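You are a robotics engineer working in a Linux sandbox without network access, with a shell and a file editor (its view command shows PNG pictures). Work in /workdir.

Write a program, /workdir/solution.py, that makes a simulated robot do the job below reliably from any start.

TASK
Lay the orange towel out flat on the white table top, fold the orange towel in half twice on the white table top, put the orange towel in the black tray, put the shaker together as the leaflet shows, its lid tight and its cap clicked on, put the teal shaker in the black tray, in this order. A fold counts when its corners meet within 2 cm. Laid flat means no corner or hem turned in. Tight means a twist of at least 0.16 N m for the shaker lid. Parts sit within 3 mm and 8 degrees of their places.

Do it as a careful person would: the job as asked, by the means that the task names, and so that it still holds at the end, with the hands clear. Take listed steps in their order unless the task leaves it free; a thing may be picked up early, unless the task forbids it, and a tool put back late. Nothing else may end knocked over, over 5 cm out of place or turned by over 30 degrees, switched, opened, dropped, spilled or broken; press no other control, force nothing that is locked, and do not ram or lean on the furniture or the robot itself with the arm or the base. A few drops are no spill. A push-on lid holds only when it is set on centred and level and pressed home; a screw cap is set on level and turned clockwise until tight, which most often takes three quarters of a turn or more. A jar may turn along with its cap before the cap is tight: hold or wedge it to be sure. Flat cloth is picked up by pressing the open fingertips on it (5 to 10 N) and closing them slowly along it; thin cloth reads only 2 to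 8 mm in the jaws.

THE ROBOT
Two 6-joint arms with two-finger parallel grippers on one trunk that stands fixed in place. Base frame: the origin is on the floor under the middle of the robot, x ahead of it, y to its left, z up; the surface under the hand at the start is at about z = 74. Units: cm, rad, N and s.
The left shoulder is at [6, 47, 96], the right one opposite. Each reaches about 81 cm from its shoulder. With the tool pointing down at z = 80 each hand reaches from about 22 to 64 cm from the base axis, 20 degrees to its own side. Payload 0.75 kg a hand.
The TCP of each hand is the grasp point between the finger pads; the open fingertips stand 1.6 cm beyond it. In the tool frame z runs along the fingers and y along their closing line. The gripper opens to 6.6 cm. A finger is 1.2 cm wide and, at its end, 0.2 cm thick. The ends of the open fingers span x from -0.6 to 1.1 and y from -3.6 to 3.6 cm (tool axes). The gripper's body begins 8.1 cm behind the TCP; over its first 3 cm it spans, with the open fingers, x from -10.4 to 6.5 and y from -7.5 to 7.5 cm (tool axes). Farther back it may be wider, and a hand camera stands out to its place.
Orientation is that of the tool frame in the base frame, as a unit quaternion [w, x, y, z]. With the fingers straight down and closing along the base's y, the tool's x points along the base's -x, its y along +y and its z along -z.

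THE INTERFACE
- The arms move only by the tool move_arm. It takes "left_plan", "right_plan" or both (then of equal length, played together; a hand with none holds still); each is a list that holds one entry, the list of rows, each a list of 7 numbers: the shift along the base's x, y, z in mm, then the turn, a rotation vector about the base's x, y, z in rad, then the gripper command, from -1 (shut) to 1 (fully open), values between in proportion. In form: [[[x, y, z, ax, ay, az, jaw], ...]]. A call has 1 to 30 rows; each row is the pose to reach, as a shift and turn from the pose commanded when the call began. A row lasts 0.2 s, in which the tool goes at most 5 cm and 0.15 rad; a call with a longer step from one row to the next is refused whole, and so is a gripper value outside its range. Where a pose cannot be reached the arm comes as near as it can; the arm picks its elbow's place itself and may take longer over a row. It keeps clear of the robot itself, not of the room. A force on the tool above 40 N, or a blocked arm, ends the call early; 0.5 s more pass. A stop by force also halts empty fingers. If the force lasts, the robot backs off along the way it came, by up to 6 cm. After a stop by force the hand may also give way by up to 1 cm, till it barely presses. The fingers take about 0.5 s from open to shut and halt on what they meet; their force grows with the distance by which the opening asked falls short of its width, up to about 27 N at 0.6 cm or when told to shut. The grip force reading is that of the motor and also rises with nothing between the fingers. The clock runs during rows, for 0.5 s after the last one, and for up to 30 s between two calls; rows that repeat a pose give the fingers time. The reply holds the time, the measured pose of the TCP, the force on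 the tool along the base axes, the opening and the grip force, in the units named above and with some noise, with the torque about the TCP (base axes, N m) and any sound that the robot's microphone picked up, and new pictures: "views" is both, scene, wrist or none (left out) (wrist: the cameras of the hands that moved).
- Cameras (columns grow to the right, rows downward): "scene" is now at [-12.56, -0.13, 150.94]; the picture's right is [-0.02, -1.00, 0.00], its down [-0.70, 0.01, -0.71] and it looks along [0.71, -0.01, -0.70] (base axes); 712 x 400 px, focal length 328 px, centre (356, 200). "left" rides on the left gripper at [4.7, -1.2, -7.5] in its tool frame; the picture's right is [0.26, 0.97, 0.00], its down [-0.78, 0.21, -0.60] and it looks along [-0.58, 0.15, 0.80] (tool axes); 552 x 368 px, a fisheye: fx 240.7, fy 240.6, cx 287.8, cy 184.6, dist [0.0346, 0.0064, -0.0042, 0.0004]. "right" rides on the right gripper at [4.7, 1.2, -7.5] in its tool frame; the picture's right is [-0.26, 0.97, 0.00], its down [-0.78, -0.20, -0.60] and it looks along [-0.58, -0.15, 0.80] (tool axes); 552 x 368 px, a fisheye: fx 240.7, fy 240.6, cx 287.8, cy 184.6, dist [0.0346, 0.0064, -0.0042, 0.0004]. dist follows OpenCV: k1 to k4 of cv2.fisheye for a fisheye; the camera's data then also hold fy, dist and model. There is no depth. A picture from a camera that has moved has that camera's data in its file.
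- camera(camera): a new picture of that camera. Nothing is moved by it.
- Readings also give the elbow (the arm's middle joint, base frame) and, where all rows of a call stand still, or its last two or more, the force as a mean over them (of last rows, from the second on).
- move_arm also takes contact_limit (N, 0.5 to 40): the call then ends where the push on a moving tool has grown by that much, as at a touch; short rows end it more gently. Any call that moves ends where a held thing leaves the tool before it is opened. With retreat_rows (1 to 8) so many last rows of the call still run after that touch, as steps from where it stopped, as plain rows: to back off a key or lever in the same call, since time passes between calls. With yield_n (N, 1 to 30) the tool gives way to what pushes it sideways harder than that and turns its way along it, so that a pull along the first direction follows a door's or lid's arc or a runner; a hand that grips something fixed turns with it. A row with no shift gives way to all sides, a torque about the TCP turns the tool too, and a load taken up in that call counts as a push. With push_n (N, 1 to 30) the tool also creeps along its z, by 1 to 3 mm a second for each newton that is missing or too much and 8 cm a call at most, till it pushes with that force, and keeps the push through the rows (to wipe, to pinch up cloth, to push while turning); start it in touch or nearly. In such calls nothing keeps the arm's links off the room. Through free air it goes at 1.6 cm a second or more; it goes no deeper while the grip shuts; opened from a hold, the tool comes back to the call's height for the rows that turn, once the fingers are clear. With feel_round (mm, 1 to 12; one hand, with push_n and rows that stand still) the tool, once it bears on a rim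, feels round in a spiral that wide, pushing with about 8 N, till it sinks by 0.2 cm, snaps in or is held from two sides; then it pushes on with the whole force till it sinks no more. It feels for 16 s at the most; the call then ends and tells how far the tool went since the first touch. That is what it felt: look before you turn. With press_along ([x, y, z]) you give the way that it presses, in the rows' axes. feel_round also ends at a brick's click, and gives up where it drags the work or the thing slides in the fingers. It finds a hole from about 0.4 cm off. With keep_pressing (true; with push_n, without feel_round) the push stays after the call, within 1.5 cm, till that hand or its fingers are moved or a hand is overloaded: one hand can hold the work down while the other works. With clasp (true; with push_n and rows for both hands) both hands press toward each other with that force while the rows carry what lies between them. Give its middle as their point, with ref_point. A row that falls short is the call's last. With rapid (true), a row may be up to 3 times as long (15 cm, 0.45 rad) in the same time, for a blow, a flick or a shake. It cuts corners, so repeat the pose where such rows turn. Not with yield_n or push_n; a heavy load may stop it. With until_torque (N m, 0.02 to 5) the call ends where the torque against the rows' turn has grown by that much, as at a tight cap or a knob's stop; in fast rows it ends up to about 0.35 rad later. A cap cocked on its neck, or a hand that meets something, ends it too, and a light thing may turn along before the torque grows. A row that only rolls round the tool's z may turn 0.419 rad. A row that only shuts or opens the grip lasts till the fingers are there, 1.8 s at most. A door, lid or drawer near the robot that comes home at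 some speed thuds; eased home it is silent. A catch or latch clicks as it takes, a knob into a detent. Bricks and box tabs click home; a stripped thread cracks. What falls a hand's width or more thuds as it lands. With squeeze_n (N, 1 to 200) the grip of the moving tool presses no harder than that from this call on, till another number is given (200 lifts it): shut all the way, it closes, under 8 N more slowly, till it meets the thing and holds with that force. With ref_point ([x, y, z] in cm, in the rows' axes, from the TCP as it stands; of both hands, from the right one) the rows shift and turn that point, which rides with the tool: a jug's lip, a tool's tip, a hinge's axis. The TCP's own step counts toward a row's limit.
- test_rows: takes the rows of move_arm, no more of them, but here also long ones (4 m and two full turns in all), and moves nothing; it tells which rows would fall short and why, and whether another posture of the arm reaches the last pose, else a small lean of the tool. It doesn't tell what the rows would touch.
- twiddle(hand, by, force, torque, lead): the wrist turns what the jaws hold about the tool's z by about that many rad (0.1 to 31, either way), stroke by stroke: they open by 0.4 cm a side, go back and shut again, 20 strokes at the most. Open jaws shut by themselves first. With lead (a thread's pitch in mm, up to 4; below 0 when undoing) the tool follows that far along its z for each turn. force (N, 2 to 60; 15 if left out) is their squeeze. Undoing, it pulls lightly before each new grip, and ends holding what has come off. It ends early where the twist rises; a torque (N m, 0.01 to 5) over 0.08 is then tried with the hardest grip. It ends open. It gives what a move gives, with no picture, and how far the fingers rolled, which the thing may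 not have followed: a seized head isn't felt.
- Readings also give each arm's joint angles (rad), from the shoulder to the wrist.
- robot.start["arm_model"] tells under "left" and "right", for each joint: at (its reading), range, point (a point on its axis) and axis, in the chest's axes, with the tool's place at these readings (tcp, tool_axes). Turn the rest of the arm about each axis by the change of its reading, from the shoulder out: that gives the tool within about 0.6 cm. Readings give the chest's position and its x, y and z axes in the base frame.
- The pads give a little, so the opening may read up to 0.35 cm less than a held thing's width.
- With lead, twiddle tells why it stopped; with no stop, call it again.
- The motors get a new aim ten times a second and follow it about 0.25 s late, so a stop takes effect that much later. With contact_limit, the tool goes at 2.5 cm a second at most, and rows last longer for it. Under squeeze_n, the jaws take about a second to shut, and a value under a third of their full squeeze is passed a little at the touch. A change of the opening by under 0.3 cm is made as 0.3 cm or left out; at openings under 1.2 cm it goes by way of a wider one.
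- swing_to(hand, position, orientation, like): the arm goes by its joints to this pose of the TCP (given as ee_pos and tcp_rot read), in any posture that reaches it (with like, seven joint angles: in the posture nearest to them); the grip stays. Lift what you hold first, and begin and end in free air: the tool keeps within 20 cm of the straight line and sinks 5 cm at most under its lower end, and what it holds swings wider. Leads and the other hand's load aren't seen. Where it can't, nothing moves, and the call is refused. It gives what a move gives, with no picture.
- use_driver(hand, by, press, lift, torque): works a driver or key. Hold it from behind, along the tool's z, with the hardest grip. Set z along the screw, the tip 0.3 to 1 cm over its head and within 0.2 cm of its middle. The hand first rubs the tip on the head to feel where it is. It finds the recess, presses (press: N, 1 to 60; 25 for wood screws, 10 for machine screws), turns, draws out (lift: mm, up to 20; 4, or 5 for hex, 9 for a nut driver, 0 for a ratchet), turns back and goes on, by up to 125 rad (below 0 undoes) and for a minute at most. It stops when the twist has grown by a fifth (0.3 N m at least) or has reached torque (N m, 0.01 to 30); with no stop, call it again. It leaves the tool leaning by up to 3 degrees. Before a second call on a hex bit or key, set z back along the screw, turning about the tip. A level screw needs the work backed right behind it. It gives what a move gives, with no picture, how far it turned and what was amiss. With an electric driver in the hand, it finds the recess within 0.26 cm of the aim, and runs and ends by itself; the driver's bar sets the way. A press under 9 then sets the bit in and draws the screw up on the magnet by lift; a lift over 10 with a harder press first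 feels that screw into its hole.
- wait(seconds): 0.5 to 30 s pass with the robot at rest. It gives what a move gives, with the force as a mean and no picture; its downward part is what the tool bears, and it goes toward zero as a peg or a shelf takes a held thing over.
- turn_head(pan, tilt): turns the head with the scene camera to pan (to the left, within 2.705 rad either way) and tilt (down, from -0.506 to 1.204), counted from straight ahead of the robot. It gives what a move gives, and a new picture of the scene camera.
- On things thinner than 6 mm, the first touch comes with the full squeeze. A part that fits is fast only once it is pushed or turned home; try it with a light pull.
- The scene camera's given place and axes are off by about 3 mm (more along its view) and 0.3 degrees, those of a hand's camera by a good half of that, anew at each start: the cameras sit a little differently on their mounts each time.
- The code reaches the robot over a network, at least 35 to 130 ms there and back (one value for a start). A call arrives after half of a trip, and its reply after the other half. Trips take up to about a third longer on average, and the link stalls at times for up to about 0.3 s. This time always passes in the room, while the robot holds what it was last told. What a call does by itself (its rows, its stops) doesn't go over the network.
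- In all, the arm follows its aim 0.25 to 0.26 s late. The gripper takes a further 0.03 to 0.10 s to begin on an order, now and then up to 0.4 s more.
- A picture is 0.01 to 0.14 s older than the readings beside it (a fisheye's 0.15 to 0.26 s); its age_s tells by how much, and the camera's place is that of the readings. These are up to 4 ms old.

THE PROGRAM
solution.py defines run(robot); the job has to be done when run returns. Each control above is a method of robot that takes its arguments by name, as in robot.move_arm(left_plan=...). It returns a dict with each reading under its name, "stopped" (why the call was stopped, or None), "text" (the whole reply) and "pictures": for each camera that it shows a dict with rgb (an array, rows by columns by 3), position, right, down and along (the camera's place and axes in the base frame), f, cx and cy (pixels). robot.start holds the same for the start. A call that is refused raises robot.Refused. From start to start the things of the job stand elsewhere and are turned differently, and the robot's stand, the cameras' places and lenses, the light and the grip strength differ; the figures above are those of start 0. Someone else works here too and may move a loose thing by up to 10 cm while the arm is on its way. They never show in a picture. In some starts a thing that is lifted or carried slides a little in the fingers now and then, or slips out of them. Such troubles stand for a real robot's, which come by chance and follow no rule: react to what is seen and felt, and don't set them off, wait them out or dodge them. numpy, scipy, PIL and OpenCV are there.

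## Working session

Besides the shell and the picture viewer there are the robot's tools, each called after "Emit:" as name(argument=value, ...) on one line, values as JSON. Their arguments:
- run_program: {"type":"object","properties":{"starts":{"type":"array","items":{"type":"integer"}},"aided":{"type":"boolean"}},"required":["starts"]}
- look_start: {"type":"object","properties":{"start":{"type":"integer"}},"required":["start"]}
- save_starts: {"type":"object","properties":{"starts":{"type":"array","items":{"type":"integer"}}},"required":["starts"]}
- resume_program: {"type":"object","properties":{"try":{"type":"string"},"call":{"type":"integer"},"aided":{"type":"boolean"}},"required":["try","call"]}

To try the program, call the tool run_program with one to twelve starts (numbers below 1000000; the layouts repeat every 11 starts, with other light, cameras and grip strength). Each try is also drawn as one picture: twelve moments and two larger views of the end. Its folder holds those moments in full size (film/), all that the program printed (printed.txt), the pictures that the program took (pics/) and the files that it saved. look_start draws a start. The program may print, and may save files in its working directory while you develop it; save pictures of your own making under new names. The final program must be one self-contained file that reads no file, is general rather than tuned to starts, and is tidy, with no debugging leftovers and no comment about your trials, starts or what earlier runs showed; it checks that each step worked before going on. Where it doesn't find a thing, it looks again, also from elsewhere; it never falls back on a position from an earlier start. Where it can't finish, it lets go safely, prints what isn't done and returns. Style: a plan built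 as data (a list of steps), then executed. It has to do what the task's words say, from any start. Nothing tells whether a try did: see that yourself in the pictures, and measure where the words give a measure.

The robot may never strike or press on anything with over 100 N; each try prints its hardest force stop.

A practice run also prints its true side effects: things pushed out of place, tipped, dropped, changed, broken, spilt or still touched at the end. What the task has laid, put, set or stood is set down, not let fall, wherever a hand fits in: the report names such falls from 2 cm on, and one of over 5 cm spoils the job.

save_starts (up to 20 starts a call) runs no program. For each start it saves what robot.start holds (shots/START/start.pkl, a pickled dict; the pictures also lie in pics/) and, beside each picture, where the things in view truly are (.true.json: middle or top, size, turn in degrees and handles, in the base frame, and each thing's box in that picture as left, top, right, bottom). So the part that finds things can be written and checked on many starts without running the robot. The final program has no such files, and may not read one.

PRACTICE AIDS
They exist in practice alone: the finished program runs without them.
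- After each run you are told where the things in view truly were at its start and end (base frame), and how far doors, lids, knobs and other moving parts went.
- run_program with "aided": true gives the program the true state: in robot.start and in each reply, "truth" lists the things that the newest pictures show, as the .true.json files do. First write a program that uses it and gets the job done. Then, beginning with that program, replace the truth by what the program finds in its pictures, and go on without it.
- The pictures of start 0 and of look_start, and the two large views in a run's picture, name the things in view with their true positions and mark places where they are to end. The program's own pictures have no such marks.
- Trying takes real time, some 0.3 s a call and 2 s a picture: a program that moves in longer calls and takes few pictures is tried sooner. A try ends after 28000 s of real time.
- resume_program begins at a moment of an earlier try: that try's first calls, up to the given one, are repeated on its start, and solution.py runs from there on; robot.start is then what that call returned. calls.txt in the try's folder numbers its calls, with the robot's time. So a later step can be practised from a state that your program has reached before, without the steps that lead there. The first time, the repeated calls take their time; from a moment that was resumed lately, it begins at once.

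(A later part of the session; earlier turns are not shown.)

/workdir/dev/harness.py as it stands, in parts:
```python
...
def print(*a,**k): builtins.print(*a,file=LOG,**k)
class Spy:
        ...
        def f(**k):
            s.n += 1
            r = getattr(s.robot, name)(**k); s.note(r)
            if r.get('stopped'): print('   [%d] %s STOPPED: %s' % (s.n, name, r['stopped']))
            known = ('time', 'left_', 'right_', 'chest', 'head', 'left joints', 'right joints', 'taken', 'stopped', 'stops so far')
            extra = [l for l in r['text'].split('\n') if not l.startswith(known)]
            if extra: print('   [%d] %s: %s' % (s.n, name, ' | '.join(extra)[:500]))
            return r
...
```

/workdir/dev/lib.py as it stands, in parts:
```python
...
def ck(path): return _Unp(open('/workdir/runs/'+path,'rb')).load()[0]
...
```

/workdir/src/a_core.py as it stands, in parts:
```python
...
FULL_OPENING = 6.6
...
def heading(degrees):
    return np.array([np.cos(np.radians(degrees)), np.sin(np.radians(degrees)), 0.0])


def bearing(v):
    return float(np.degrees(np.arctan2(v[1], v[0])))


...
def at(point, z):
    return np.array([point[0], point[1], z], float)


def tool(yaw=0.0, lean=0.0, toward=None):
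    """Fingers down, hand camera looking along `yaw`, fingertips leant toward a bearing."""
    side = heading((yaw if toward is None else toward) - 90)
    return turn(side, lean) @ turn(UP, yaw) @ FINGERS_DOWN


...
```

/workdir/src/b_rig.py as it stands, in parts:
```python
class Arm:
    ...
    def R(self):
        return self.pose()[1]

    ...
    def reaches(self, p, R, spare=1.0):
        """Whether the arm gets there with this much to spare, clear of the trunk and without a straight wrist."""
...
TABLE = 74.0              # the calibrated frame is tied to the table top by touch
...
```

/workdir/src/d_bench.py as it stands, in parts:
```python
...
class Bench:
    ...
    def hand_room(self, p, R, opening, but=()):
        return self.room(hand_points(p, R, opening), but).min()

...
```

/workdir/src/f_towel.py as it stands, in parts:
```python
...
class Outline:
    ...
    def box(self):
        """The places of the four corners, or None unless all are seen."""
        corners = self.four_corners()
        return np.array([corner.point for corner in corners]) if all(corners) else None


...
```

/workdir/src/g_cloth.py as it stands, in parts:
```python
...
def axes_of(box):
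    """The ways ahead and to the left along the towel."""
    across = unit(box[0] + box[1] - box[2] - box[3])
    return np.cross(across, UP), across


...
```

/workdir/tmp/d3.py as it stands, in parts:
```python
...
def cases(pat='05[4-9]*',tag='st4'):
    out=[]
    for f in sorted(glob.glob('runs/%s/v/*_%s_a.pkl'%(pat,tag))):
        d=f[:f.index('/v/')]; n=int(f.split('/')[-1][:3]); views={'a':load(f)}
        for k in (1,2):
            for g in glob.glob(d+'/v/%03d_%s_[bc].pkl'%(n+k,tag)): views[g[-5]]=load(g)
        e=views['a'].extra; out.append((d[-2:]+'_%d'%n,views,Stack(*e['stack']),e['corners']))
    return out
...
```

```bash
cd /workdir && cat src/i_plan.py dev/tugx.py dev/x19m.py tmp/d3.py; cat dev/tl.sh
```

```text
# ---------------------------------------------------------------- the plan

class Job:
    """The robot, the bench, and how far the work has got."""

    def __init__(self, robot):
        self.rig = Rig(robot)
        self.bench = Bench(self.rig)
        self.twists = {}          # arm: how far its hand is turned against the corner that it holds
        self.relaid = 0           # how often in a row the towel was laid anew from a hem
        self.stack = None         # the corners of the twice folded towel, as last seen
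        self.held = None          # the part in the left hand, its foot and its axes in the tool frame
        self.fitted = []
        self.mouth = None         # the bottle's mouth in the frame of the right hand, which holds it
        self.eye = None           # the bearing that the ring's eye is to have
        self.empty = None         # how bright the empty bottle's floor looks
        self.screwed = 0.0        # how far the lid has been turned
        self.twist = 0.0          # the twist that it took in the end

    def loose(self):
        return [part for part in PARTS if part not in self.fitted]


def parts_found(job):
    find_loose(job)
    return all(part in job.bench.places for part in PARTS)


def has_room(job):
    return parts_found(job) and not in_the_way(job.bench, PARTS, 0.6)


def drop_part(job):
    """Stand the part that the left hand still holds on the table, and open that hand."""
    rig, arm = job.rig, job.rig.left
    if job.held and holds(arm, job.held[0]):
        set_aside(job)
    job.held = None
    rig.grip([arm], FULL_OPENING, rows=4)
    job.bench.rise(arm)


# A step is tried until its check holds, and `tidy` frees the hands after a try that broke off.
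# If a failed try has also undone the step before, the work goes back to the step numbered `back`.
Step = collections.namedtuple("Step", "name do check tidy tries back", defaults=(4, None))


def fitting(part):
    return Step(f"put the {part.name} in its place", functools.partial(fit, part=part),
                functools.partial(sits, part=part), drop_part)


PLAN = [
    Step("find the table, the tray and the parts", calibrate, parts_found, drop_part, 2),
    Step("clear a stretch of the table", make_room, has_room, drop_part, 12),
    Step("lay the towel out flat", spread, is_flat, drop_cloth, 20),
    Step("fold the towel lengthwise", fold_lengthwise, is_strip, drop_cloth, 8, back=1),
    Step("fold the towel crosswise", fold_crosswise, is_folded, drop_cloth, 6, back=1),
    Step("put the towel in the tray", stow_towel, towel_in_tray, drop_cloth, 4, back=1),
    Step("stand the bottle within reach of both hands", stand_bottle, at_site, drop_part),
    fitting(BALL),
    fitting(RING),
    fitting(STRAINER),
    fitting(LID),
    Step("screw the lid tight", screw_lid, lid_is_tight, drop_part, 3),
    fitting(CAP),
    Step("put the shaker in the tray", stow_shaker, shaker_in_tray, drop_shaker, 3),
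]


def attempt(job, *actions):
    """Do these in turn; give what the last one tells, or None if one of them breaks off."""
    try:
        return [action(job) for action in actions][-1]
    except Trouble as trouble:
        print(f"trouble: {trouble}")
        return None


def execute(job, plan, index=0):
    """Work through the plan; give the steps that are not done."""
    tried = collections.Counter()
    while index < len(plan) and tried[index] < plan[index].tries:
        step = plan[index]
        tried[index] += 1
        if attempt(job, step.do, step.check):
            print(f"done: {step.name}")
            index += 1
        else:
            attempt(job, step.tidy)
            if step.back is not None and not attempt(job, plan[index - 1].check):
                index = step.back
    return plan[index:]


def clear_hands(job):
    job.bench.park(job.rig.left)
    if has_bottle(job):
        release_bottle(job)
    job.bench.park(job.rig.right)


def run(robot):
    job = Job(robot)
    left_over = execute(job, PLAN)
    attempt(job, clear_hands)
    for step in left_over:
        print(f"not done: {step.name}")
def rel(job,stack):
    t=job.rig.robot.truth['orange towel']; c=np.array(t['own_corners'])
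    if stack.layers==2: c=c[np.argsort(np.linalg.norm((c-stack.point)[:,:2],axis=1))[:2]]; return c[np.argsort(c[:,2])]
    return c[job.order]
def own(stack,P): return ((np.atleast_2d(P)-stack.point)@np.array([stack.ahead,-stack.inward]).T).round(1).tolist()
def aside(job,arm,stack,above):
    rig=job.rig; _scene(rig); t=rig.robot.truth['orange towel']; c=rel(job,stack)
    tag='st%d'%stack.layers; info=dict(truth=t,corners=c,stack=(stack.point,stack.ahead,stack.inward,stack.layers,stack.floor-TABLE))
    keep(job.lastview,tag+'_a',**info)
    print('STACK',stack.layers,'floor %.1f'%(stack.floor-TABLE),arm.side[0],'c%d'%rig.robot.n,'gap %.2f true %.2f'%(stack.gap(),max(norm((a-b)[:2]) for a in c for b in c)),'upper',own(stack,stack.upper),'others',own(stack,stack.others) if len(stack.others) else [],'TRUE',own(stack,c),'z',(c[:,2]-stack.floor).round(1).tolist())
    if job.tugged: job.tugged=False; return
    low=TABLE+(11.0 if stack.floor==TABLE else 13.5)
    for name,way in (('b',stack.ahead),('c',stack.inward))[(stack.layers==2):]:
        pose=peering(job.bench,arm,stack,way,(10,9,8,7,6),0,low)
        if pose is None: continue
        rig.follow({arm:[(at(pose[0],above[0][2]+1.0),pose[1]),pose]},hold=2)
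        keep(_look(rig,arm),tag+'_'+name,**info)
        rig.move(arm,at(pose[0],above[0][2]+1.0))
JOB=[None]
_read=Stack.read
def read(s,v): JOB[0].lastview=v; _read(s,v)
Stack.read=read
_inspect=inspect
def inspect(job,stack,arms):
    JOB[0]=job; r=_inspect(job,stack,arms); arm=min(arms,key=lambda a:norm(a.p-stack.point)); aside(job,arm,stack,arm.pose()); return r
_tug=tug
def tug(job,s): print('TUG short %.1f'%s.shortfall()); job.tugged=True; _tug(job,s)
def corners_now(job): _scene(job.rig); return np.array(job.rig.robot.truth['orange towel']['own_corners'])
_fl=fold_lengthwise
def fold_lengthwise(job):
    job.bench.park(); c=corners_now(job); left=np.argsort(-c[:,1]); l,r=left[:2],left[2:]; job.tugged=False
    job.order=[l[np.argmin(c[l,0])],l[np.argmax(c[l,0])],r[np.argmax(c[r,0])],r[np.argmin(c[r,0])]]; _fl(job)
PLAN[3]=PLAN[3]._replace(do=fold_lengthwise)
def timed(step,limit):
    late=lambda job: job.rig.reply.get('time',0)>limit
    def do(job):
        job.skip=late(job)
        if not job.skip: step.do(job)
    return step._replace(do=do,check=lambda job: job.skip or step.check(job))
def whole(job,limit):
    L=[logged(s) for s in PLAN]
    for i,more in ((2,0),(3,100),(4,200),(5,300)): L[i]=timed(L[i],limit+more)
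    print('LEFT',[s.name for s in execute(job,L)]); attempt(job,clear_hands)
def main(robot):
    whole(Job(Spy(robot)),1150)
import sys,re; sys.path.insert(0,'dev')
from lib import *
def cases(pat='05[4-9]*',tag='st4'):
    out=[]
    for f in sorted(glob.glob('runs/%s/v/*_%s_a.pkl'%(pat,tag))):
        d=f[:f.index('/v/')]; n=int(f.split('/')[-1][:3]); views={'a':load(f)}
        for k in (1,2):
            for g in glob.glob(d+'/v/%03d_%s_[bc].pkl'%(n+k,tag)): views[g[-5]]=load(g)
        e=views['a'].extra; out.append((d[-2:]+'_%d'%n,views,Stack(*e['stack']),e['corners']))
    return out
def cell(s,p): return tuple(int(x) for x in np.unravel_index(np.argmin(np.linalg.norm((s.spots-p)[...,:2],axis=-1)),s.spots.shape[:2])[::-1])
if __name__=='__main__':
    ims=[]
    for name,views,s,c in cases('056*'):
        if name[:2] not in ('36','38','40','41') or 'b' not in views: continue
        for k in 'abc':
            if k not in views: ims.append(np.zeros((200,200,3),np.uint8)); continue
            v=views[k]; im=s.seen(v,v.rgb,s.top-0.1); im=np.clip((im-im.mean((0,1)))*1.6+im.mean((0,1)),0,255).astype(np.uint8)
            cv2.drawMarker(im,cell(s,c[-1]),(255,255,255),0,6); cv2.putText(im,name+k,(3,14),0,0.5,(0,255,0),1); ims.append(im)
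    save('a.png',mosaic(ims,6))
grep -E "^(STACK|TUG|DONE|CHECK|PINCH|trouble|Traceback|  File|[A-Za-z]*Error|stretch|\[.*STOPPED)|   box|     K [lr]" runs/$1/log.txt | sed -e 's/ tips .*//' -e 's/, / /g' | cut -c1-${2:-230}
```

```bash
cd /workdir && cat src/d_bench.py && sed -n 1,410p src/b_rig.py | grep -n "def \|^class " 
```

```text
# ---------------------------------------------------------------- the bench

# (position, camera bearing, lean, bearing of the lean) from which the hands look the table over
OUTLOOKS = {
    "left": [((33, 30, 102), 0, 0, 0), ((42, 45, 98), -60, 10, -60), ((30, 38, 104), -20, 22, 0),
             ((50, 45, 100), -85, 12, -130), ((48, 24, 99), 20, 18, -40), ((30, 20, 98), 15, 15, 100),
             ((38, 14, 99), 55, 12, -45), ((42, 12, 100), -20, 30, -45)],
    "right": [((33, -28, 102), 20, 8, 20), ((45, -35, 98), 60, 20, 80), ((30, -35, 100), -40, 10, -10),
              ((48, -22, 97), 30, 20, 30), ((52, -15, 98), 85, 20, 40), ((40, -5, 98), 45, 30, 55),
              ((30, -8, 96), 20, 15, 100), ((38, -10, 95), 70, 10, 20)]}
TOWEL = (44.6, 29.4)
TRAY = (36.5, 24.0)       # its length and width, as the rim shows from the head
TRAY_FLOOR = 0.4
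HIGH = 97.0               # at this height a hand passes over everything on the table
BODY = np.array([(x, y, z) for x in (-10.4, -6, -2, 2, 6.5) for y in (-7.5, -3.7, 0, 3.7, 7.5)
                 for z in (-8.1, -12.0, -17.0)])


def hand_points(p, R, opening):
    fingers = [(PAD + x * half, side * (opening / 2 + y * depth), z)
               for z, half, depth in ((TIP, 0.6, 0.3), (0.0, 0.8, 0.9), (-2.0, 1.2, 1.9), (-5.0, 2.0, 3.6))
               for side in (-1, 1) for x in (-1, 1) for y in (0, 1)]
    return p + np.vstack([fingers, BODY]) @ R.T


class Bench:
    """What is known about the things on the table, and moves that keep clear of them."""

    def __init__(self, rig):
        self.rig = rig
        self.grid = Grid((15, 70), (-70, 50), 0.25)
        self.places = {}          # part: its foot, while it stands free on the table
        self.eye = None           # the bearing of the ring's eye there
        self.inset = None         # for each cell, how far it lies inside the white top
        self.near = None          # the x from which the towel is laid out
        self.tray = None          # its middle, and the bearing of its long axis

    # -- looking

    def park(self, *arms):
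        routes = {}
        for arm in arms or [arm for arm in self.rig.arms if not arm.holding]:
            home = np.array([25.0, 55.0 * arm.sign, 104.0])
            if norm(arm.p - home) > 2:
                self.rise(arm)
                if arm.q[4] < 0:
                    self.rig.swing(arm, arm.p, tool(arm.outward(arm.p), 35))
                routes[arm] = [(home, tool())]
        if routes and not self.rig.follow(routes, speed=20):
            self.rig.follow(routes, speed=10)

    def tour(self, arm, outlooks):
        shots = []
        for p, *orientation in outlooks:
            self.rig.move(arm, p, tool(*orientation), speed=18, hold=2)
            shots.append((arm, arm.q, self.rig.picture(arm.side)))
        self.park(arm)
        return shots

    def look_around(self):
        self.park()
        shots = self.tour(self.rig.left, [OUTLOOKS["left"][k] for k in (0, 4, 7, 5)])
        return [arm.view(picture, q) for arm, q, picture in shots] + [self.rig.scene()]

    def map_table(self, scene):
        labels = labelled(scene)
        white = largest(cv2.morphologyEx((self.grid.seen(scene, labels == WHITE) > 0.5).astype(np.uint8),
                                         cv2.MORPH_OPEN, disc(6)))
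        top = cv2.fillConvexPoly(np.zeros(white.shape, np.uint8), cv2.convexHull(cv2.findNonZero(
            white.astype(np.uint8))), 1)
        top = cv2.erode(top, disc(3))         # the camera also sees the top's edges
        self.inset = ndimage.distance_transform_edt(top) * self.grid.step
        self.near = self.grid.points[..., 0][self.inset > 0].min() + 4.0
        self.find_tray(scene)

    def find_tray(self, scene):
        grid = Grid((self.near - 3, 90), (-75, 50), 0.25)
        light = scene.rgb.max(2)
        white = np.percentile(self.grid.seen(scene, light)[self.inset > 0], 70)
        dark = (light < 0.5 * white) & (np.ptp(scene.rgb, axis=2) < 0.2 * white)
        dark = ndimage.binary_fill_holes(grid.seen(scene, dark, TABLE + 2.0) > 0.5)
        cells = largest(cv2.morphologyEx(dark.astype(np.uint8), cv2.MORPH_OPEN, disc(12)))
        if cells.sum() * grid.step ** 2 < 400:
            raise Trouble("the tray is not to be seen")
        a, b, c, _ = grid.place(cv2.boxPoints(cv2.minAreaRect(cv2.findNonZero(cells.astype(np.uint8)))))
        self.tray = ((a + c) / 2, wrap(bearing(max(b - a, c - b, key=norm)), 180))
        self.follow_tray(scene)

    def follow_tray(self, scene):
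        """Fit the tray to the white round it, of which the arm may hide a part."""
        (middle, along), (length, width) = self.tray, TRAY
        grid = Grid.around(middle, 34, 0.5)
        white = grid.seen(scene, labelled(scene) == WHITE, TABLE + 2.0)
        near = np.linalg.norm(grid.points - middle, axis=-1) < 12
        cells = Grid.around(np.zeros(2), 23, 0.5).points[1:, 1:]
        fits = []
        for angle in along + np.arange(-30, 31, 2):
            own = abs(cells @ turn(UP, angle))
            off = np.maximum(own[..., 0] - length / 2, own[..., 1] - width / 2)
            score = cv2.filter2D(white, -1, (abs(off - 1) < 1) - 2.0 * (off < -0.3))
            score = np.where(near, score - 2 * np.linalg.norm(grid.points - middle, axis=-1), -np.inf)
            best = np.unravel_index(np.argmax(score), score.shape)
            fits.append((score[best] - 0.5 * abs(angle - along), grid.points[best], angle))
        self.tray = max(fits, key=lambda f: f[0])[1:]

    def find_parts(self, views, parts):
        """Note where these parts stand; tell whether all were found."""
        for part in parts:
            self.places.pop(part, None)
            self.note(part, views, self.grid)
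        return all(part in self.places for part in parts)

    def spot_again(self, part, view):
        """Where a view shows the part now, near where it was; None if it does not show it."""
        return self.note(part, [view], Grid.around(self.places[part], 13, 0.25))

    def note(self, part, views, grid):
        foot = part.find(views, grid, self.at_hand(grid.points))
        if foot is not None:
            self.places[part] = foot
            if part is RING:
                self.eye = ring_eye(max(views, key=lambda view: part.clearness(view, foot)), foot)
        return foot

    # -- free room

    def inset_at(self, points):
        return self.grid.value(self.inset, points)

    def at_hand(self, points):
        """Whether these points lie on the bare table, within the left hand's reach."""
        reach = np.linalg.norm((points - self.rig.left.kin.shoulder)[..., :2], axis=-1)
        return (self.inset_at(points) > 0) & (self.off_tray(points) > -1) & (reach < 68)

    def off_tray(self, points):
        middle, along = self.tray
        return (abs((points - middle) @ turn(UP, along))[..., :2] - np.array(TRAY) / 2).max(-1)

    def tray_edge(self, depth):
        """How far left the tray reaches beside the near stretch of the table, so deep."""
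        middle, along = self.tray
        shares = np.linspace(-0.5, 0.5, 70)
        points = (middle + shares[:, None, None] * TRAY[0] * heading(along)
                  + shares[:, None] * TRAY[1] * heading(along + 90))
        return points[points[..., 0] < self.near + depth + 2][:, 1].max(initial=-99.0)

    def zone(self):
        """The near right corner of the stretch on which the towel is laid out."""
        return np.array([self.near, max(self.tray_edge(TOWEL[1]) + 3.0, -0.5 * TOWEL[0] - 3), TABLE])

    def off_zone(self, points):
        low = self.zone()
        return np.maximum(low - points, points - low - [TOWEL[1], TOWEL[0], 0.0])[..., :2].max(-1)

    def room(self, points, but=()):
        """How far each point is from the nearest part."""
        room = np.full(points.shape[:-1], 99.0)
        for part, foot in self.places.items():
            if part not in but:
                beside = np.linalg.norm((points - foot)[..., :2], axis=-1) - part.extent
                room = np.minimum(room, np.maximum(beside, points[..., 2] - foot[2] - part.height))
        return room

    def hand_room(self, p, R, opening, but=()):
        return self.room(hand_points(p, R, opening), but).min()

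    # -- moving

    def rise(self, arm, height=HIGH, **options):
        """Straight up, leaning or drawing in as far as the arm's reach asks."""
        if arm.p[2] > height - 1:
            return True
        inward = -heading(arm.outward(arm.p))
        for back in range(0, 30, 2):
            p = at(arm.p, height) + back * inward
            if arm.solve(p, arm.R, arm.q) is not None:
                break
        first = at(arm.p, min(arm.p[2] + 4, height))
        route = [(first, arm.R)] if arm.solve(first, arm.R, arm.q) is not None else []
        return (self.rig.follow({arm: route + [(p, arm.R)]}, **options)
                or self.rig.follow({arm: [(arm.p + [2.0, 0.0, 3.0], arm.R), (p, arm.R)]}, speed=8))

    def go(self, arm, p, R, opening=None):
        """Take the empty hand to a pose, over the top if the direct way is not clear."""
        poses = glide([arm.pose(), (p, R)], 20)
        if (min(self.hand_room(*pose, FULL_OPENING) for pose in poses) > 1.5
                and min(arm.p[2], p[2]) > TABLE + 7):
            return self.rig.move(arm, p, R, speed=16, opening=opening)
        self.rise(arm, speed=16)
        inward = -heading(arm.outward(p))
        above = next((q for q in (at(p, max(p[2], HIGH)) + back * inward for back in range(0, 30, 2))
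                      if arm.reaches(q, R, 0.3)), p)
        return self.rig.follow({arm: [(above, R), (p, R)]}, speed=16, opening=opening)


def calibrate(job):
    rig, bench = job.rig, job.bench
    rig.follow({arm: [((25, 55 * arm.sign, 104), tool())] for arm in rig.arms}, speed=18, opening=FULL_OPENING)
    scene = rig.call("turn_head", pan=0.0, tilt=0.8)["pictures"]["scene"]
    shots = [shot for arm in rig.arms for shot in bench.tour(arm, OUTLOOKS[arm.side])]
    calibration = Calibration(rig, shots, scene)
    calibration.fit((12, 6, 3, 1.5, 0.8, 0.8))
    views = calibration.views()
    bench.map_table(views[-1])
    bench.find_parts(views, PARTS)
    bare = bench.grid.seen(views[-1], labelled(views[-1]) == WHITE) > 0.5
    spots = bench.grid.points[ndimage.distance_transform_edt(bare & (bench.inset > 0)) * bench.grid.step > 4.5]
    for arm, wanted in ((rig.left, (33, 2)), (rig.right, (45, -18)), (rig.right, (32, -8))):
        for spot in sorted(spots[::7], key=lambda s: norm(s[:2] - wanted)):
            R = tool(arm.outward(spot))
            if bench.hand_room(at(spot, TABLE + 2), R, FULL_OPENING) > 2.5 and arm.reaches(spot, R):
                bench.go(arm, at(spot, TABLE + 5), R, opening=0)
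                for z in TABLE + np.arange(2.8, -0.5, -0.7):
                    rig.move(arm, at(spot, z), R, speed=3, free=False)
                    if arm.p[2] > z + 0.45:
                        calibration.touches.append((arm, arm.q))
                        break
                rig.move(arm, at(spot, TABLE + 8), R, opening=FULL_OPENING)
                break
        if arm is rig.left:
            bench.park(arm)
    bench.park()
    agreeing = calibration.fit((0.8, 0.8))
    if min(agreeing.values()) < 20:
        raise Trouble("the cameras do not agree")
    views = calibration.views()
    bench.map_table(views[-1])
    bench.find_parts(views, PARTS)
3:class Arm:
10:    def __init__(self, side, start):
22:    def read(self, reply):
26:    def sag(self, q):
29:    def pose(self, q=None):
34:    def p(self):
38:    def R(self):
41:    def solve(self, p, R, q=None):
49:    def outward(self, p):
52:    def reaches(self, p, R, spare=1.0):
63:    def reaching(self, point, R):
73:    def touching(self, point, yaw=None, lean=0.0, toward=0.0):
78:    def tips(self):
82:    def holding(self):
85:    def bearing_down(self, force):
89:    def view(self, picture, q=None):
94:    def route(self, poses):
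110:    def aims(self, path):
124:    def rows(self, aims, jaws):
130:    def loosen(self):
136:def jaw_for(opening):
140:def rows_needed(poses, speed):
146:def glide(poses, count):
162:class Rig:
165:    def __init__(self, robot):
173:    def other(self, arm):
176:    def call(self, name, **arguments):
186:    def send(self, commands, free=True, **options):
207:    def follow(self, routes, speed=12.0, opening=None, hold=1, free=True, **options):
224:    def steps_fit(arm, aims):
229:    def move(self, arm, p=None, R=None, **options):
233:    def settle(self, arm, p, R, within=0.08, **options):
242:    def creep(self, arm, p, R):
252:    def sink(self, arm, p, R, lag=0.45):
261:    def swing(self, arm, p, R):
274:    def steer(self, arm, aim, rows, **options):
279:    def grip(self, arms, opening, rows=1, **options):
287:    def picture(self, camera):
290:    def look(self, arm):
293:    def scene(self, picture=None):
304:def features(view):
316:def match_views(views):
336:def fingertips(arm, pictures):
351:class Calibration:
357:    def __init__(self, rig, shots, scene_picture):
370:    def views(self):
373:    def adopt(self, x):
380:    def misses(self, x):
391:    def fit(self, scales):
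392:        def residuals(x):
408:def lowest_tip(p, R, opening):
```

```bash
cd /workdir && cat dev/harness.py dev/common.py | head -220; cat dev/lib.py
```

```text
# ================= development harness =================
import pickle, os, time, traceback
np.set_printoptions(precision=2, suppress=True, linewidth=170)
import builtins
LOG=open('log.txt','w',buffering=1) if os.path.basename(os.getcwd())!='workdir' else None
def print(*a,**k): builtins.print(*a,file=LOG,**k)
class Spy:
    def __init__(s, robot, n=0): s.robot = robot; s.Refused = robot.Refused; s.start = robot.start; s.n = n; s.truth = {}; s.note(robot.start)
    def note(s, r):
        for t in r.get('truth', []): s.truth[t['name']] = t
    def __getattr__(s, name):
        if name.startswith('__'): raise AttributeError(name)
        def f(**k):
            s.n += 1
            r = getattr(s.robot, name)(**k); s.note(r)
            if r.get('stopped'): print('   [%d] %s STOPPED: %s' % (s.n, name, r['stopped']))
            known = ('time', 'left_', 'right_', 'chest', 'head', 'left joints', 'right joints', 'taken', 'stopped', 'stops so far')
            extra = [l for l in r['text'].split('\n') if not l.startswith(known)]
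            if extra: print('   [%d] %s: %s' % (s.n, name, ' | '.join(extra)[:500]))
            return r
        return f
def checkpoint(obj, rig, name):
    spy = rig.robot; rig.robot = None; reply = rig.reply; rig.reply = None
    with open('ck_%s.pkl' % name, 'wb') as f: Pk(f).dump((obj, spy.n))
    rig.robot = spy; rig.reply = reply
    print('== checkpoint', name, 'call', spy.n, 't', reply.get('time'), 'real %.0f' % (time.time() - T0))
class Pk(pickle.Pickler):
    def persistent_id(s, o):
        if isinstance(o, Part): return o.name.upper()
        return o.__name__ if (isinstance(o, type) or callable(o)) and globals().get(getattr(o, '__name__', '')) is o and getattr(o, '__module__', '') == __name__ else None
class Unp(pickle.Unpickler):
    def persistent_load(s, n): return globals()[n]
def restore(path): return Unp(open('/workdir/runs/' + path, 'rb')).load()
SHOT = [0]
def keep(view, name, **extra):
    SHOT[0] += 1; os.makedirs('v', exist_ok=True); base = 'v/%03d_%s' % (SHOT[0], name)
    cv2.imwrite(base + '.png', view.rgb[:, :, ::-1])
    pickle.dump(dict(picture={k: v for k, v in view.picture.items()}, p=view.p, R=view.R, hand=view.hand, **extra), open(base + '.pkl', 'wb'))
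    return view
T0 = time.time()
NAMES={'teal shaker':BOTTLE,'whisk ball':BALL,'carry ring':RING,'yellow strainer':STRAINER,'shaker lid':LID,'spout cap':CAP}
def true_foot(t):
    c=at(t['centre'],t['foot_top_z'][0])
    return c-1.2*heading(t['yaw']) if t['name']=='carry ring' else c
def report(job):
    T=job.rig.robot.truth
    for n,part in NAMES.items():
        f=job.bench.places.get(part)
        print('   ',part.name,f,'score %.2f'%getattr(part,'score',-1),'err',None if f is None or n not in T else (f-true_foot(T[n]))[:2],'tilt',T.get(n,{}).get('tilt'))
    print('    tray',job.bench.tray,T.get('black tray'))
def resume(robot, path):
    job,n=restore(path); job.rig.robot=Spy(robot,n); job.rig.reply=robot.start; return job
def mark(job,name): checkpoint(job,job.rig,name)
_look=Rig.look; _scene=Rig.scene
def look(s,arm): return keep(_look(s,arm),'%s_c%d'%(arm.side,s.robot.n))
def scene(s,picture=None): return _scene(s,picture) if picture is not None else keep(_scene(s),'scene_c%d'%s.robot.n)
Rig.look=look; Rig.scene=scene
def resume_auto(robot, name='spread'):
    """Load the checkpoint of the try whose calls.txt has this time."""
    import glob
    t='%.1f s'%robot.start['time']; found=[]
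    for path in sorted(glob.glob('/workdir/runs/*/ck_%s.pkl'%name)):
        d=os.path.dirname(path)
        if not os.path.exists(d+'/calls.txt'): continue
        ns=[int(l.split()[0]) for l in open(d+'/calls.txt') if ' %s '%t in l]
        if not ns: continue
        try: job,n=Unp(open(path,'rb')).load()
        except Exception: continue
        found.append((sum(norm(a.q-np.array(robot.start[a.side+'_joint angles'])[a.kin.used]) for a in job.rig.arms),path,ns[-1],n,job))
    miss,path,n1,n,job=min(found,key=lambda f:f[:2])
    job.rig.robot=Spy(robot,n1); job.rig.reply=robot.start; print('resumed',path,n1,n,miss)
    if miss>1e-3:
        for arm in job.rig.arms: arm.read(robot.start); arm.loosen()
    return job
FILM=[0]
_call=Rig.call
def call(s,name,**k):
    r=_call(s,name,**k); n=s.robot.n
    TR.write('%d %s t%.1f '%(n,name,r['time'])+' '.join('%s tips %s z %s o %.2f F %s'%(a.side[0],a.tips,a.R[:,2],a.opening,r[a.side+'_ft_force']) for a in s.arms)+'\n')
    if FILM[0] and name in('move_arm','twiddle'):
        for a in s.arms:
            if a.side+'_plan' in k or k.get('hand')==a.side: keep(_look(s,a),'film_%s_c%d'%(a.side,n))
        keep(_scene(s),'film_scene_c%d'%n)
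        for w in FILM[1:]:
            t=s.robot.truth.get(w,{}); print('   film c%d'%n,w,t.get('own_corners') or {k:t.get(k) for k in('centre','yaw','tilt')},t.get('top_z',''),' '.join('%s %s o%.2f'%(a.side[0],a.tips,a.opening) for a in s.arms))
    return r
Rig.call=call
TR=open('trace.txt','w',buffering=1) if LOG else None
def show(r):
    if isinstance(r,dict): return {a.side:show(c) for a,c in r.items()}
    return r if np.isscalar(r) or r is None else (r.point[:2].round(1).tolist(),round(bearing(r.inward)),float(round(r.flaw,2)))
def tw(job, tag):
    rig=job.rig; v=_scene(rig); t = rig.robot.truth['orange towel']; keep(v, tag + '_scene', truth=t); c=np.array(t['own_corners'])
    print('>>',tag, 'c%d'%rig.robot.n, t['own_corners'], t['lies_open'], t['top_z'], 'open', rig.left.opening, rig.right.opening); return c
def traced(name):
    f=globals()[name]
    def g(job,*a,**k):
        r=f(job,*a,**k); print(name,'->',show(r)); tw(job,name); return r
    globals()[name]=g
for n in ('trail','stretch','lay_tips'): traced(n)
_pu=pinch_up
def pinch_up(job,pinches):
    _pu(job,pinches); print('PINCH',[(a.side[0],p.layers,p.spot[:2].round(1).tolist(),float(p.rolls[1]),int(np.degrees(np.arccos(-p.R[2,2]))),round(p.opening,1),a.opening) for a,p in pinches.items()]); tw(job,'pinch_up')
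def gaps(job):
    c=np.array(job.rig.robot.truth['orange towel']['own_corners'])[:,:2]
    return np.sort([norm(a-b) for a,b in itertools.combinations(c,2)])
_me=measures
def measures(b,*a):
    print('   box',None if b is None else (b[:,:2].round(1).tolist(),sides(b))); return _me(b,*a)
_ex=Flap.excess
def excess(s,b,v):
    e=_ex(s,b,v); t=s.arm.tips
    print('     K',s.arm.side[0],s.corner[:2],'radius %.2f excess %.2f'%(s.radius,-9 if e is None else e),'tips',t,b.rig.robot.truth.get('orange towel',{}).get('own_corners')); return e
Flap.excess=excess
_oc=open_on_cloth
def open_on_cloth(job,*a,**k): print('   tips',*[x.tips for x in a[0]],'lean',*[int(np.degrees(np.arccos(-x.R[2,2]))) for x in a[0]]); tw(job,'before_open'); _oc(job,*a,**k); tw(job,'opened')
LOOSE=[]
def logged(step):
    name=getattr(step.do,'__name__',None) or step.do.keywords['part'].name
    def check(job):
        ok=step.check(job); tw(job,name) if name in('spread','fold_lengthwise','fold_crosswise','stow_towel') else T(job,name,name)
        line='CHECK %s %s c%d t%.0f'%(name,ok,job.rig.robot.n,job.rig.reply.get('time',0))
        if name in('fold_lengthwise','fold_crosswise','stow_towel'): line+=' gaps %s'%gaps(job)[:2 if name=='fold_lengthwise' else 6]
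        if name=='spread': line+=' open %s'%job.rig.robot.truth['orange towel']['lies_open']
        print(line)
        if ok or name in LOOSE: mark(job,name)
        return ok or name in LOOSE
    return step._replace(check=check)
def steps(job,first=0,last=99):
    print('LEFT',[s.name for s in execute(job,[logged(s) for s in PLAN[:last+1]],first)])
def variant(robot,n): return int(round(100*robot.start['left_ee_pos'][0]))%n
def run(robot):
    try: main(robot)
    except Exception: print(traceback.format_exc()); builtins.print(traceback.format_exc().splitlines()[-1])
def T(job,tag,*names):
    keep(_scene(job.rig),tag+'_scene'); t=job.rig.robot.truth
    print('>>',tag,'c%d'%job.rig.robot.n,' | '.join('%s %s z%s y%d t%d'%(n.split()[-1],true_foot(t[n])[:2],t[n]['foot_top_z'][0],t[n]['yaw'],t[n]['tilt']) for n in NAMES if n in t and (NAMES[n].name in names or NAMES[n] is BOTTLE)),'L',job.rig.left.tips,job.rig.left.opening,'R',job.rig.right.p,'F',job.rig.reply['left_ft_force'])
import glob,pickle,json,time,numpy as np
np.set_printoptions(precision=2, suppress=True, linewidth=170)
exec(''.join(open(f).read() for f in sorted(glob.glob('/workdir/src/*.py'))))
def load(f):
    d=pickle.load(open(f,'rb')); v=View(d['picture'],d['p'],d['R'],d.get('hand')); v.extra=d; return v
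def shot(n,cam='scene'):
    s=pickle.load(open(f'/workdir/shots/{n}/start.pkl','rb')); v=View(s['pictures'][cam])
    T={t['name']:t for t in json.load(open(f'/workdir/shots/{n}/pics/000_{cam}.true.json'))['things']}
    return v,T
def save(name,im): cv2.imwrite('/workdir/tmp/'+name,im[:,:,::-1] if im.ndim==3 else im)
def mosaic(ims,cols):
    H=max(i.shape[0] for i in ims);W=max(i.shape[1] for i in ims); rows=(len(ims)+cols-1)//cols
    M=np.zeros((rows*H,cols*W,3),np.uint8)
    for k,i in enumerate(ims): M[k//cols*H:k//cols*H+i.shape[0],k%cols*W:k%cols*W+i.shape[1]]=i if i.ndim==3 else i[...,None]
    return M
PAL=np.array([(255,255,255),(150,150,150),(255,0,255),(0,0,0),(255,230,0),(255,110,0),(0,160,160),(0,0,200)],np.uint8)
def draw(im,v,part,foot,axes=np.eye(3),col=(255,0,0),z=1):
    m=part.mask(v,foot,axes,np.zeros(2,int),np.array(v.rgb.shape[1::-1]),z)
    cs,_=cv2.findContours(m,cv2.RETR_LIST,cv2.CHAIN_APPROX_NONE); cv2.drawContours(im,cs,-1,col,1); return im
NAMES={'teal shaker':BOTTLE,'whisk ball':BALL,'carry ring':RING,'yellow strainer':STRAINER,'shaker lid':LID,'spout cap':CAP}
def true_foot(t):
    c=at(t['centre'],t['foot_top_z'][0])
    return c-1.2*heading(t['yaw']) if t['name']=='carry ring' else c
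class _Unp(pickle.Unpickler):
    def persistent_load(s, n): return globals()[n]
def ck(path): return _Unp(open('/workdir/runs/'+path,'rb')).load()[0]
def pic(path):
    d=json.load(open(path[:-4]+'.json')); d=dict(d.get('camera',d)); d['rgb']=cv2.imread(path)[:,:,::-1].copy(); return d
def calviews(run,name='room'):
    """The 17 calibration views of a run, calibrated."""
    job=ck('%s/ck_%s.pkl'%(run,name)); rig=job.rig; views=[]; P='/workdir/runs/%s/pics/'%run
    for arm in rig.arms:
        fs=sorted(glob.glob(P+'*_%s.png'%arm.side)); p0=pic(fs[0]); 
        for f in fs[1:9]:
            d=pic(f); Rc=camera_axes(d); s=arm.sign
            mount=np.array([[0.26*s,0.97,0],[-0.78,0.21*s,-0.6],[-0.58,0.15*s,0.8]]).T; mount=Rotation.from_matrix(mount).as_matrix()
            R=Rc@mount.T; p=np.array(d['position'])-R@[4.7,-1.2*s,-7.5]
            o,sh=arm.offsets,arm.shift; arm.offsets,arm.shift=np.zeros(6),np.zeros(3); q=arm.solve(p,R); arm.offsets,arm.shift=o,sh
            views.append(arm.view(d,q))
    views.append(rig.scene(pic(sorted(glob.glob(P+'*scene.png'))[1])))
    return job,views
```

```bash
cd /workdir && sed -n 1,135p src/b_rig.py; for s in 34 37 39 42 45; do echo == $s; grep -B6 "cannot be looked" runs/056_start$s/log.txt | grep -E "box|STACK|trouble" | cut -c1-200 | head -4; done
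```

```text
class Arm:
    """One arm: its readings, its calibration and the friction in its joints."""

    BAND = np.array([4.0, 12.0, 8.5, 2.0, 2.4, 4.5]) * 1e-3    # dead band of each joint
    SAG = np.array([0.0, 42.0, 35.0, 0.0, 0.0, 0.0]) * 1e-3    # droop per metre of lever
    WEIGHT = 18.0                                              # the load that this droop stands for

    def __init__(self, side, start):
        self.side = side
        self.sign = 1.0 if side == "left" else -1.0
        self.kin = Kinematics(start["arm_model"][side], np.array(start["chest position"]))
        self.offsets, self.shift = np.zeros(6), np.zeros(3)
        self.read(start)
        self.aim = self.q + self.sag(self.q)
        self.jaw = 1.0
        picture = start["pictures"][side]
        p, R = self.pose()
        self.camera_p, self.camera_R = R.T @ (picture["position"] - p), R.T @ camera_axes(picture)

    def read(self, reply):
        self.q = np.array(reply[self.side + "_joint angles"])[self.kin.used]
        self.opening = reply[self.side + "_opening"]

    def sag(self, q):
        return self.SAG * self.kin.levers(q)

    def pose(self, q=None):
        p, R, _ = self.kin.forward((self.q if q is None else q) + self.offsets)
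        return p + self.shift, R

    @property
    def p(self):
        return self.pose()[0]

    @property
    def R(self):
        return self.pose()[1]

    def solve(self, p, R, q=None):
        if q is None:
            away = p - self.kin.shoulder
            q = np.array([-self.sign * np.arctan2(away[1], away[0]), 0.3, 1.3, 0.0, 1.3, 0.0])
            R0 = self.kin.forward(q)[1]
            q[5] = self.kin.forward(q)[2][3:, 5] @ logm(R @ R0.T)
        return self.kin.inverse(p - self.shift, R, q, self.offsets)

    def outward(self, p):
        return bearing(p[:2] - self.kin.shoulder[:2])

    def reaches(self, p, R, spare=1.0):
        """Whether the arm gets there with this much to spare, clear of the trunk and without a straight wrist."""
        p = np.asarray(p, float)
        beyond = spare * unit(p - self.kin.shoulder)
        q = self.solve(p + beyond, R)
        if q is None or q[4] < 0.22:
            return False
        read_p, read_R, _ = self.kin.forward(q)
        wrist = read_p - beyond - 8.4 * read_R[:, 2]
        return wrist[0] > 25.2 or wrist[2] > 93.5

    def reaching(self, point, R):
        """The pose that has the fingertips at this point: these axes, or leant otherwise as the reach asks."""
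        lean, axis = np.degrees(np.arccos(np.clip(-R[2, 2], -1, 1))), np.cross(UP, R[:, 2])
        upright, outward = turn(axis, lean) @ R, heading(self.outward(point) - 90)
        for leant in itertools.chain((turn(axis, less) @ R for less in np.arange(0, lean, 3)),
                                     (turn(outward, more) @ upright for more in np.r_[0:91:3, -3:-22:-3])):
            if self.reaches(point - leant @ TIPS, leant):
                return point - leant @ TIPS, leant
        raise Trouble(f"the {self.side} hand cannot reach {np.round(point)}")

    def touching(self, point, yaw=None, lean=0.0, toward=0.0):
        """The pose that has the fingertips at this point, leant toward a bearing as far as the reach allows."""
        return self.reaching(point, tool(self.outward(point) if yaw is None else yaw, lean, toward))

    @property
    def tips(self):
        return self.p + self.R @ TIPS

    @property
    def holding(self):
        return self.jaw < -0.9 and self.opening > 0.1

    def bearing_down(self, force):
        """The joint command that makes the tool press straight down from where it is."""
        return self.q + self.sag(self.q) - self.SAG * self.kin.forward(self.q)[2][2] / 100 * force / self.WEIGHT

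    def view(self, picture, q=None):
        p, R = self.pose(q)
        opening = self.opening if q is None else FULL_OPENING
        return View(picture, p + R @ self.camera_p, R @ self.camera_R, (p, R, opening))

    def route(self, poses):
        """From here through these poses: in straight lines, or by the joints where the arm cannot follow those."""
        route, q = [self.pose()], self.q
        for p, R in poses:
            p, end = np.asarray(p, float), q
            for pose in glide([route[-1], (p, R)], 12):
                end = None if end is None else self.solve(*pose, end)
            if end is None:
                end = next((way for way in (self.solve(p, R), self.solve(p, R, q)) if way is not None), None)
                if end is None:
                    raise Trouble(f"the {self.side} hand cannot reach {np.round(p)}")
                route += [self.pose(q + share * (end - q)) for share in np.arange(1, 10) / 10]
            route.append((p, R))
            q = end
        return route

    def aims(self, path):
        """Joint commands that make the tool follow the path in spite of droop and friction."""
        q, rest = self.q, self.q
        slack = np.clip((self.aim - q - self.sag(q)) / self.BAND, -1, 1)
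        aims = []
        for p, R, _ in path:
            q = self.solve(p, R, q)
            if q is None:
                raise Trouble(f"the {self.side} hand cannot reach {np.round(p)}")
            moves = abs(q - rest) > 0.0008
            slack, rest = np.where(moves, np.sign(q - rest), slack), np.where(moves, q, rest)
            aims.append(rest + self.sag(rest) + self.BAND * slack)
        return aims

    def rows(self, aims, jaws):
        p0, R0, _ = self.kin.forward(self.aim)
        poses = [self.kin.forward(aim) for aim in aims]
        return [[float(v) for v in np.r_[10 * (p - p0), logm(R @ R0.T), jaw]]
                for (p, R, _), jaw in zip(poses, jaws)]

    def loosen(self):
        """In free air the command lies within the dead band of the reading."""
        rest = self.q + self.sag(self.q)
        self.aim = rest + np.clip(self.aim - rest, -self.BAND, self.BAND)


== 34
   box ([[28.0, 21.1], [42.1, 21.1], [45.3, -23.2], [31.3, -23.7]], array([14.14, 44.36, 14.04, 44.93]))
trouble: the towel's corners cannot be looked at
   box ([[29.0, 18.3], [43.0, 18.9], [44.4, -25.4], [29.7, -25.0]], array([13.97, 44.34, 14.7 , 43.31]))
trouble: the towel's corners cannot be looked at
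== 37
   box ([[29.3, 25.2], [43.3, 25.2], [44.9, -19.3], [30.4, -19.5]], array([13.99, 44.57, 14.46, 44.74]))
trouble: the towel's corners cannot be looked at
== 39
   box ([[28.9, 21.7], [42.7, 21.3], [44.8, -22.9], [30.4, -23.3]], array([13.85, 44.29, 14.45, 44.95]))
trouble: the towel's corners cannot be looked at
== 42
   box ([[29.7, 18.7], [43.8, 18.3], [42.4, -26.5], [27.4, -26.4]], array([14.07, 44.78, 14.95, 45.16]))
trouble: the towel's corners cannot be looked at
== 45
   box ([[29.4, 21.3], [43.1, 21.1], [45.0, -22.9], [30.2, -23.0]], array([13.75, 44.1 , 14.83, 44.25]))
trouble: the towel's corners cannot be looked at
```

```bash
cd /workdir && cat > tmp/p1.py <<'E'
import sys,re; sys.path.insert(0,'dev')
from lib import *
B={34:[[28.0, 21.1], [42.1, 21.1], [45.3, -23.2], [31.3, -23.7]],37:[[29.3, 25.2], [43.3, 25.2], [44.9, -19.3], [30.4, -19.5]],39:[[28.9, 21.7], [42.7, 21.3], [44.8, -22.9], [30.4, -23.3]],42:[[29.7, 18.7], [43.8, 18.3], [42.4, -26.5], [27.4, -26.4]],45:[[29.4, 21.3], [43.1, 21.1], [45.0, -22.9], [30.2, -23.0]]}
for s,b in B.items():
    job=ck('056_start%d/ck_spread.pkl'%s); box=np.array([at(p,TABLE) for p in b]); ahead,across=axes_of(box)
    print(s,{p.name:f[:2].round(0).tolist() for p,f in job.bench.places.items()})
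    for arm,pt in zip(job.rig.arms,box[::3]):
        out=[]
        for yaw in (0,-45*arm.sign,-90*arm.sign):
            way=heading(bearing(ahead)+yaw); R=tool(bearing(way),-6)
            p=at(pt,TABLE+1.2+12)-0.5*way-R@arm.camera_p
            out.append((yaw,bool(arm.reaches(p,R,0.3)),round(float(job.bench.hand_room(p,R,FULL_OPENING)),1)))
        print('   ',arm.side,out)
E
python3 tmp/p1.py; grep -n "def tool" -A12 src/a_core.py; grep -n "height\|extent" src/c_see.py | head -20
```

```text
34 {'ring': [44.0, 29.0], 'strainer': [29.0, 28.0], 'lid': [55.0, 31.0], 'cap': [31.0, 35.0], 'bottle': [35.0, 30.0], 'ball': [50.0, 36.0]}
    left [(0, True, -1.5), (-45.0, True, 0.4), (-90.0, True, 3.9)]
    right [(0, True, 40.4), (45.0, True, 32.5), (90.0, True, 31.8)]
37 {'ring': [43.0, 33.0], 'lid': [30.0, 35.0], 'strainer': [54.0, 36.0], 'ball': [34.0, 29.0], 'cap': [28.0, 28.0], 'bottle': [60.0, 35.0]}
    left [(0, True, 0.3), (-45.0, True, 0.4), (-90.0, True, 4.1)]
    right [(0, True, 40.2), (45.0, True, 31.3), (90.0, True, 31.0)]
39 {'ring': [50.0, 25.0], 'strainer': [41.0, 34.0], 'lid': [63.0, 32.0], 'ball': [31.0, 28.0], 'cap': [31.0, 36.0], 'bottle': [56.0, 35.0]}
    left [(0, True, 0.2), (-45.0, True, 3.6), (-90.0, True, 6.9)]
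    right [(0, True, 36.6), (45.0, True, 30.5), (90.0, True, 29.6)]
42 {'ring': [44.0, 33.0], 'lid': [60.0, 31.0], 'strainer': [31.0, 33.0], 'ball': [31.0, 25.0], 'cap': [38.0, 25.0], 'bottle': [53.0, 34.0]}
    left [(0, True, 0.3), (-45.0, True, 3.8), (-90.0, True, 6.9)]
    right [(0, True, 43.4), (45.0, True, 34.7), (90.0, True, 34.3)]
45 {'ring': [44.0, 29.0], 'strainer': [29.0, 27.0], 'lid': [55.0, 30.0], 'cap': [31.0, 35.0], 'bottle': [36.0, 33.0], 'ball': [50.0, 35.0]}
    left [(0, True, 0.1), (-45.0, True, 1.6), (-90.0, True, 6.0)]
    right [(0, True, 40.1), (45.0, True, 31.8), (90.0, True, 31.2)]
67:def tool(yaw=0.0, lean=0.0, toward=None):
68-    """Fingers down, hand camera looking along `yaw`, fingertips leant toward a bearing."""
69-    side = heading((yaw if toward is None else toward) - 90)
70-    return turn(side, lean) @ turn(UP, yaw) @ FINGERS_DOWN
71-
72-
73-# ---------------------------------------------------------------- cameras
74-
75-class View:
76-    """A picture together with the pose and the lens of its camera."""
77-
78-    def __init__(self, picture, position=None, axes=None, hand=None):
79-        self.picture, self.hand, self.labels = picture, hand, None
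62:    """A part of the shaker: a solid of revolution, given by (radius, height) from its foot."""
70:        self.radius, self.height = self.profile.max(0)
71:        self.extent = self.radius + (2.4 if hole else 0.0)      # the ring has an eye on its side
81:        middle = np.array([0.0, self.height / 2])
85:            ends = in_crop(np.array([(self.hole, 0.0), (self.hole, self.height)]))
98:        pad = 2 + margin * view.focal[0] / norm(foot + self.height * axes[:, 2] - view.p)
152:        level = min(level, self.height - 0.4)
172:            foot = self.fit(best, foot, reach=2.0 if self.height > 5 else 1.0)[0]
```

```bash
cd /workdir && cat tmp/det.py | head -50; ls runs/053*/v/*st* 2>/dev/null | sed 's/.*[0-9][0-9][0-9]_//' | sort | uniq -c | sort -rn | head; python3 - <<'E'
import sys; sys.path.insert(0,'tmp')
from d3 import *
for tag in ('st4','st2'):
    cs=cases(tag=tag); print(tag,len(cs),[(n,''.join(v)) for n,v,_,_ in cs][:70])
E
```

```text
import sys,re; sys.path.insert(0,'dev')
from lib import *
exec(open('dev/stack.py').read())
JOBS={}
def cases(pat='053*'):
    out=[]
    for f in sorted(glob.glob('runs/%s/v/*close_f?_*_a.pkl'%pat)):
        d=f[:f.index('/v/')]; n=int(f.split('/')[-1][:3]); tag,side=f.split('_')[-3:-1]; k=d[-2:]
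        if k not in JOBS: JOBS[k]=ck('048_start%s/ck_calibrate.pkl'%k); JOBS[k].bench.tray=JOBS[k].bench.tray[:2]
        fs=sorted(glob.glob(d+'/v/*.pkl')); sc=[g for g in fs if g<f and re.search('(wise|towel)_scene',g)][-1]
        views={g[-5]:load(g) for g in fs if 0<=int(g.split('/')[-1][:3])-n<4 and '%s_%s'%(tag,side) in g}
        layers=2 if tag=='f1' else 4; floor=0.4*(tag=='f3')
        box=Outline(JOBS[k].bench,load(sc),WORK,floor+0.33*layers).rectangle()
        c=np.array(views['a'].extra['truth']['own_corners'])
        if tag=='f1': c=c[(c[:,1]>c[:,1].mean())==(side=='left')]
        c=c[np.argsort(c[:,2])]
        corner=min(corners_of(box),key=lambda q:norm(q.point[:2]-c.mean(0)[:2]))
        out.append((k+tag+side[0],views,corner,layers,floor,c))
    return out
if __name__=='__main__':
    ims=[]
    for name,views,corner,layers,floor,c in cases():
        if sys.argv[1] not in name: continue
        s=Stack(corner,layers,floor); v=views['a']; im=np.clip(s.seen(v,v.rgb,s.top),0,255).astype(np.uint8)
        h=s.hems(v); both=np.minimum(*h)
        cl,sh=s.cloth(v,s.top-0.3*layers+0.3)
        for t in s.tips(cl,sh): cv2.circle(im,(int(t[1]),int(t[0])),3,(0,0,255),1)
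        cv2.putText(im,name,(3,14),0,0.5,(0,255,0),1)
        ims+=[im,np.clip(np.dstack([h[0],h[1],both])*255/0.03,0,255).astype(np.uint8)]
    save('a.png',mosaic(ims,8))
     63 stretch_scene.png
     63 stretch_scene.pkl
     15 stow_shaker_scene.png
     15 stow_shaker_scene.pkl
     14 stroke_scene.png
     14 stroke_scene.pkl
     12 stand_bottle_scene.png
     12 stand_bottle_scene.pkl
     11 strainer_scene.png
     11 strainer_scene.pkl
st4 19 [('25_37', 'abc'), ('25_45', 'a'), ('25_54', 'abc'), ('25_62', 'a'), ('35_161', 'abc'), ('35_169', 'a'), ('36_100', 'abc'), ('38_74', 'abc'), ('38_182', 'abc'), ('38_190', 'a'), ('40_72', 'abc'), ('40_169', 'abc'), ('41_73', 'abc'), ('43_77', 'a'), ('43_83', 'a'), ('44_75', 'abc'), ('44_83', 'a'), ('45_135', 'abc'), ('45_143', 'a')]
st2 24 [('25_18', 'abc'), ('25_22', 'abc'), ('35_79', 'ac'), ('35_82', 'ac'), ('35_144', 'ac'), ('35_147', 'ac'), ('36_82', 'ac'), ('36_85', 'ac'), ('38_57', 'ac'), ('38_60', 'ac'), ('38_165', 'a'), ('38_167', 'ac'), ('40_55', 'ac'), ('40_58', 'ac'), ('40_151', 'ac'), ('40_154', 'ac'), ('41_57', 'a'), ('41_59', 'ac'), ('43_60', 'ac'), ('43_63', 'ac'), ('44_57', 'ac'), ('44_60', 'ac'), ('45_118', 'ac'), ('45_121', 'ac')]
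```

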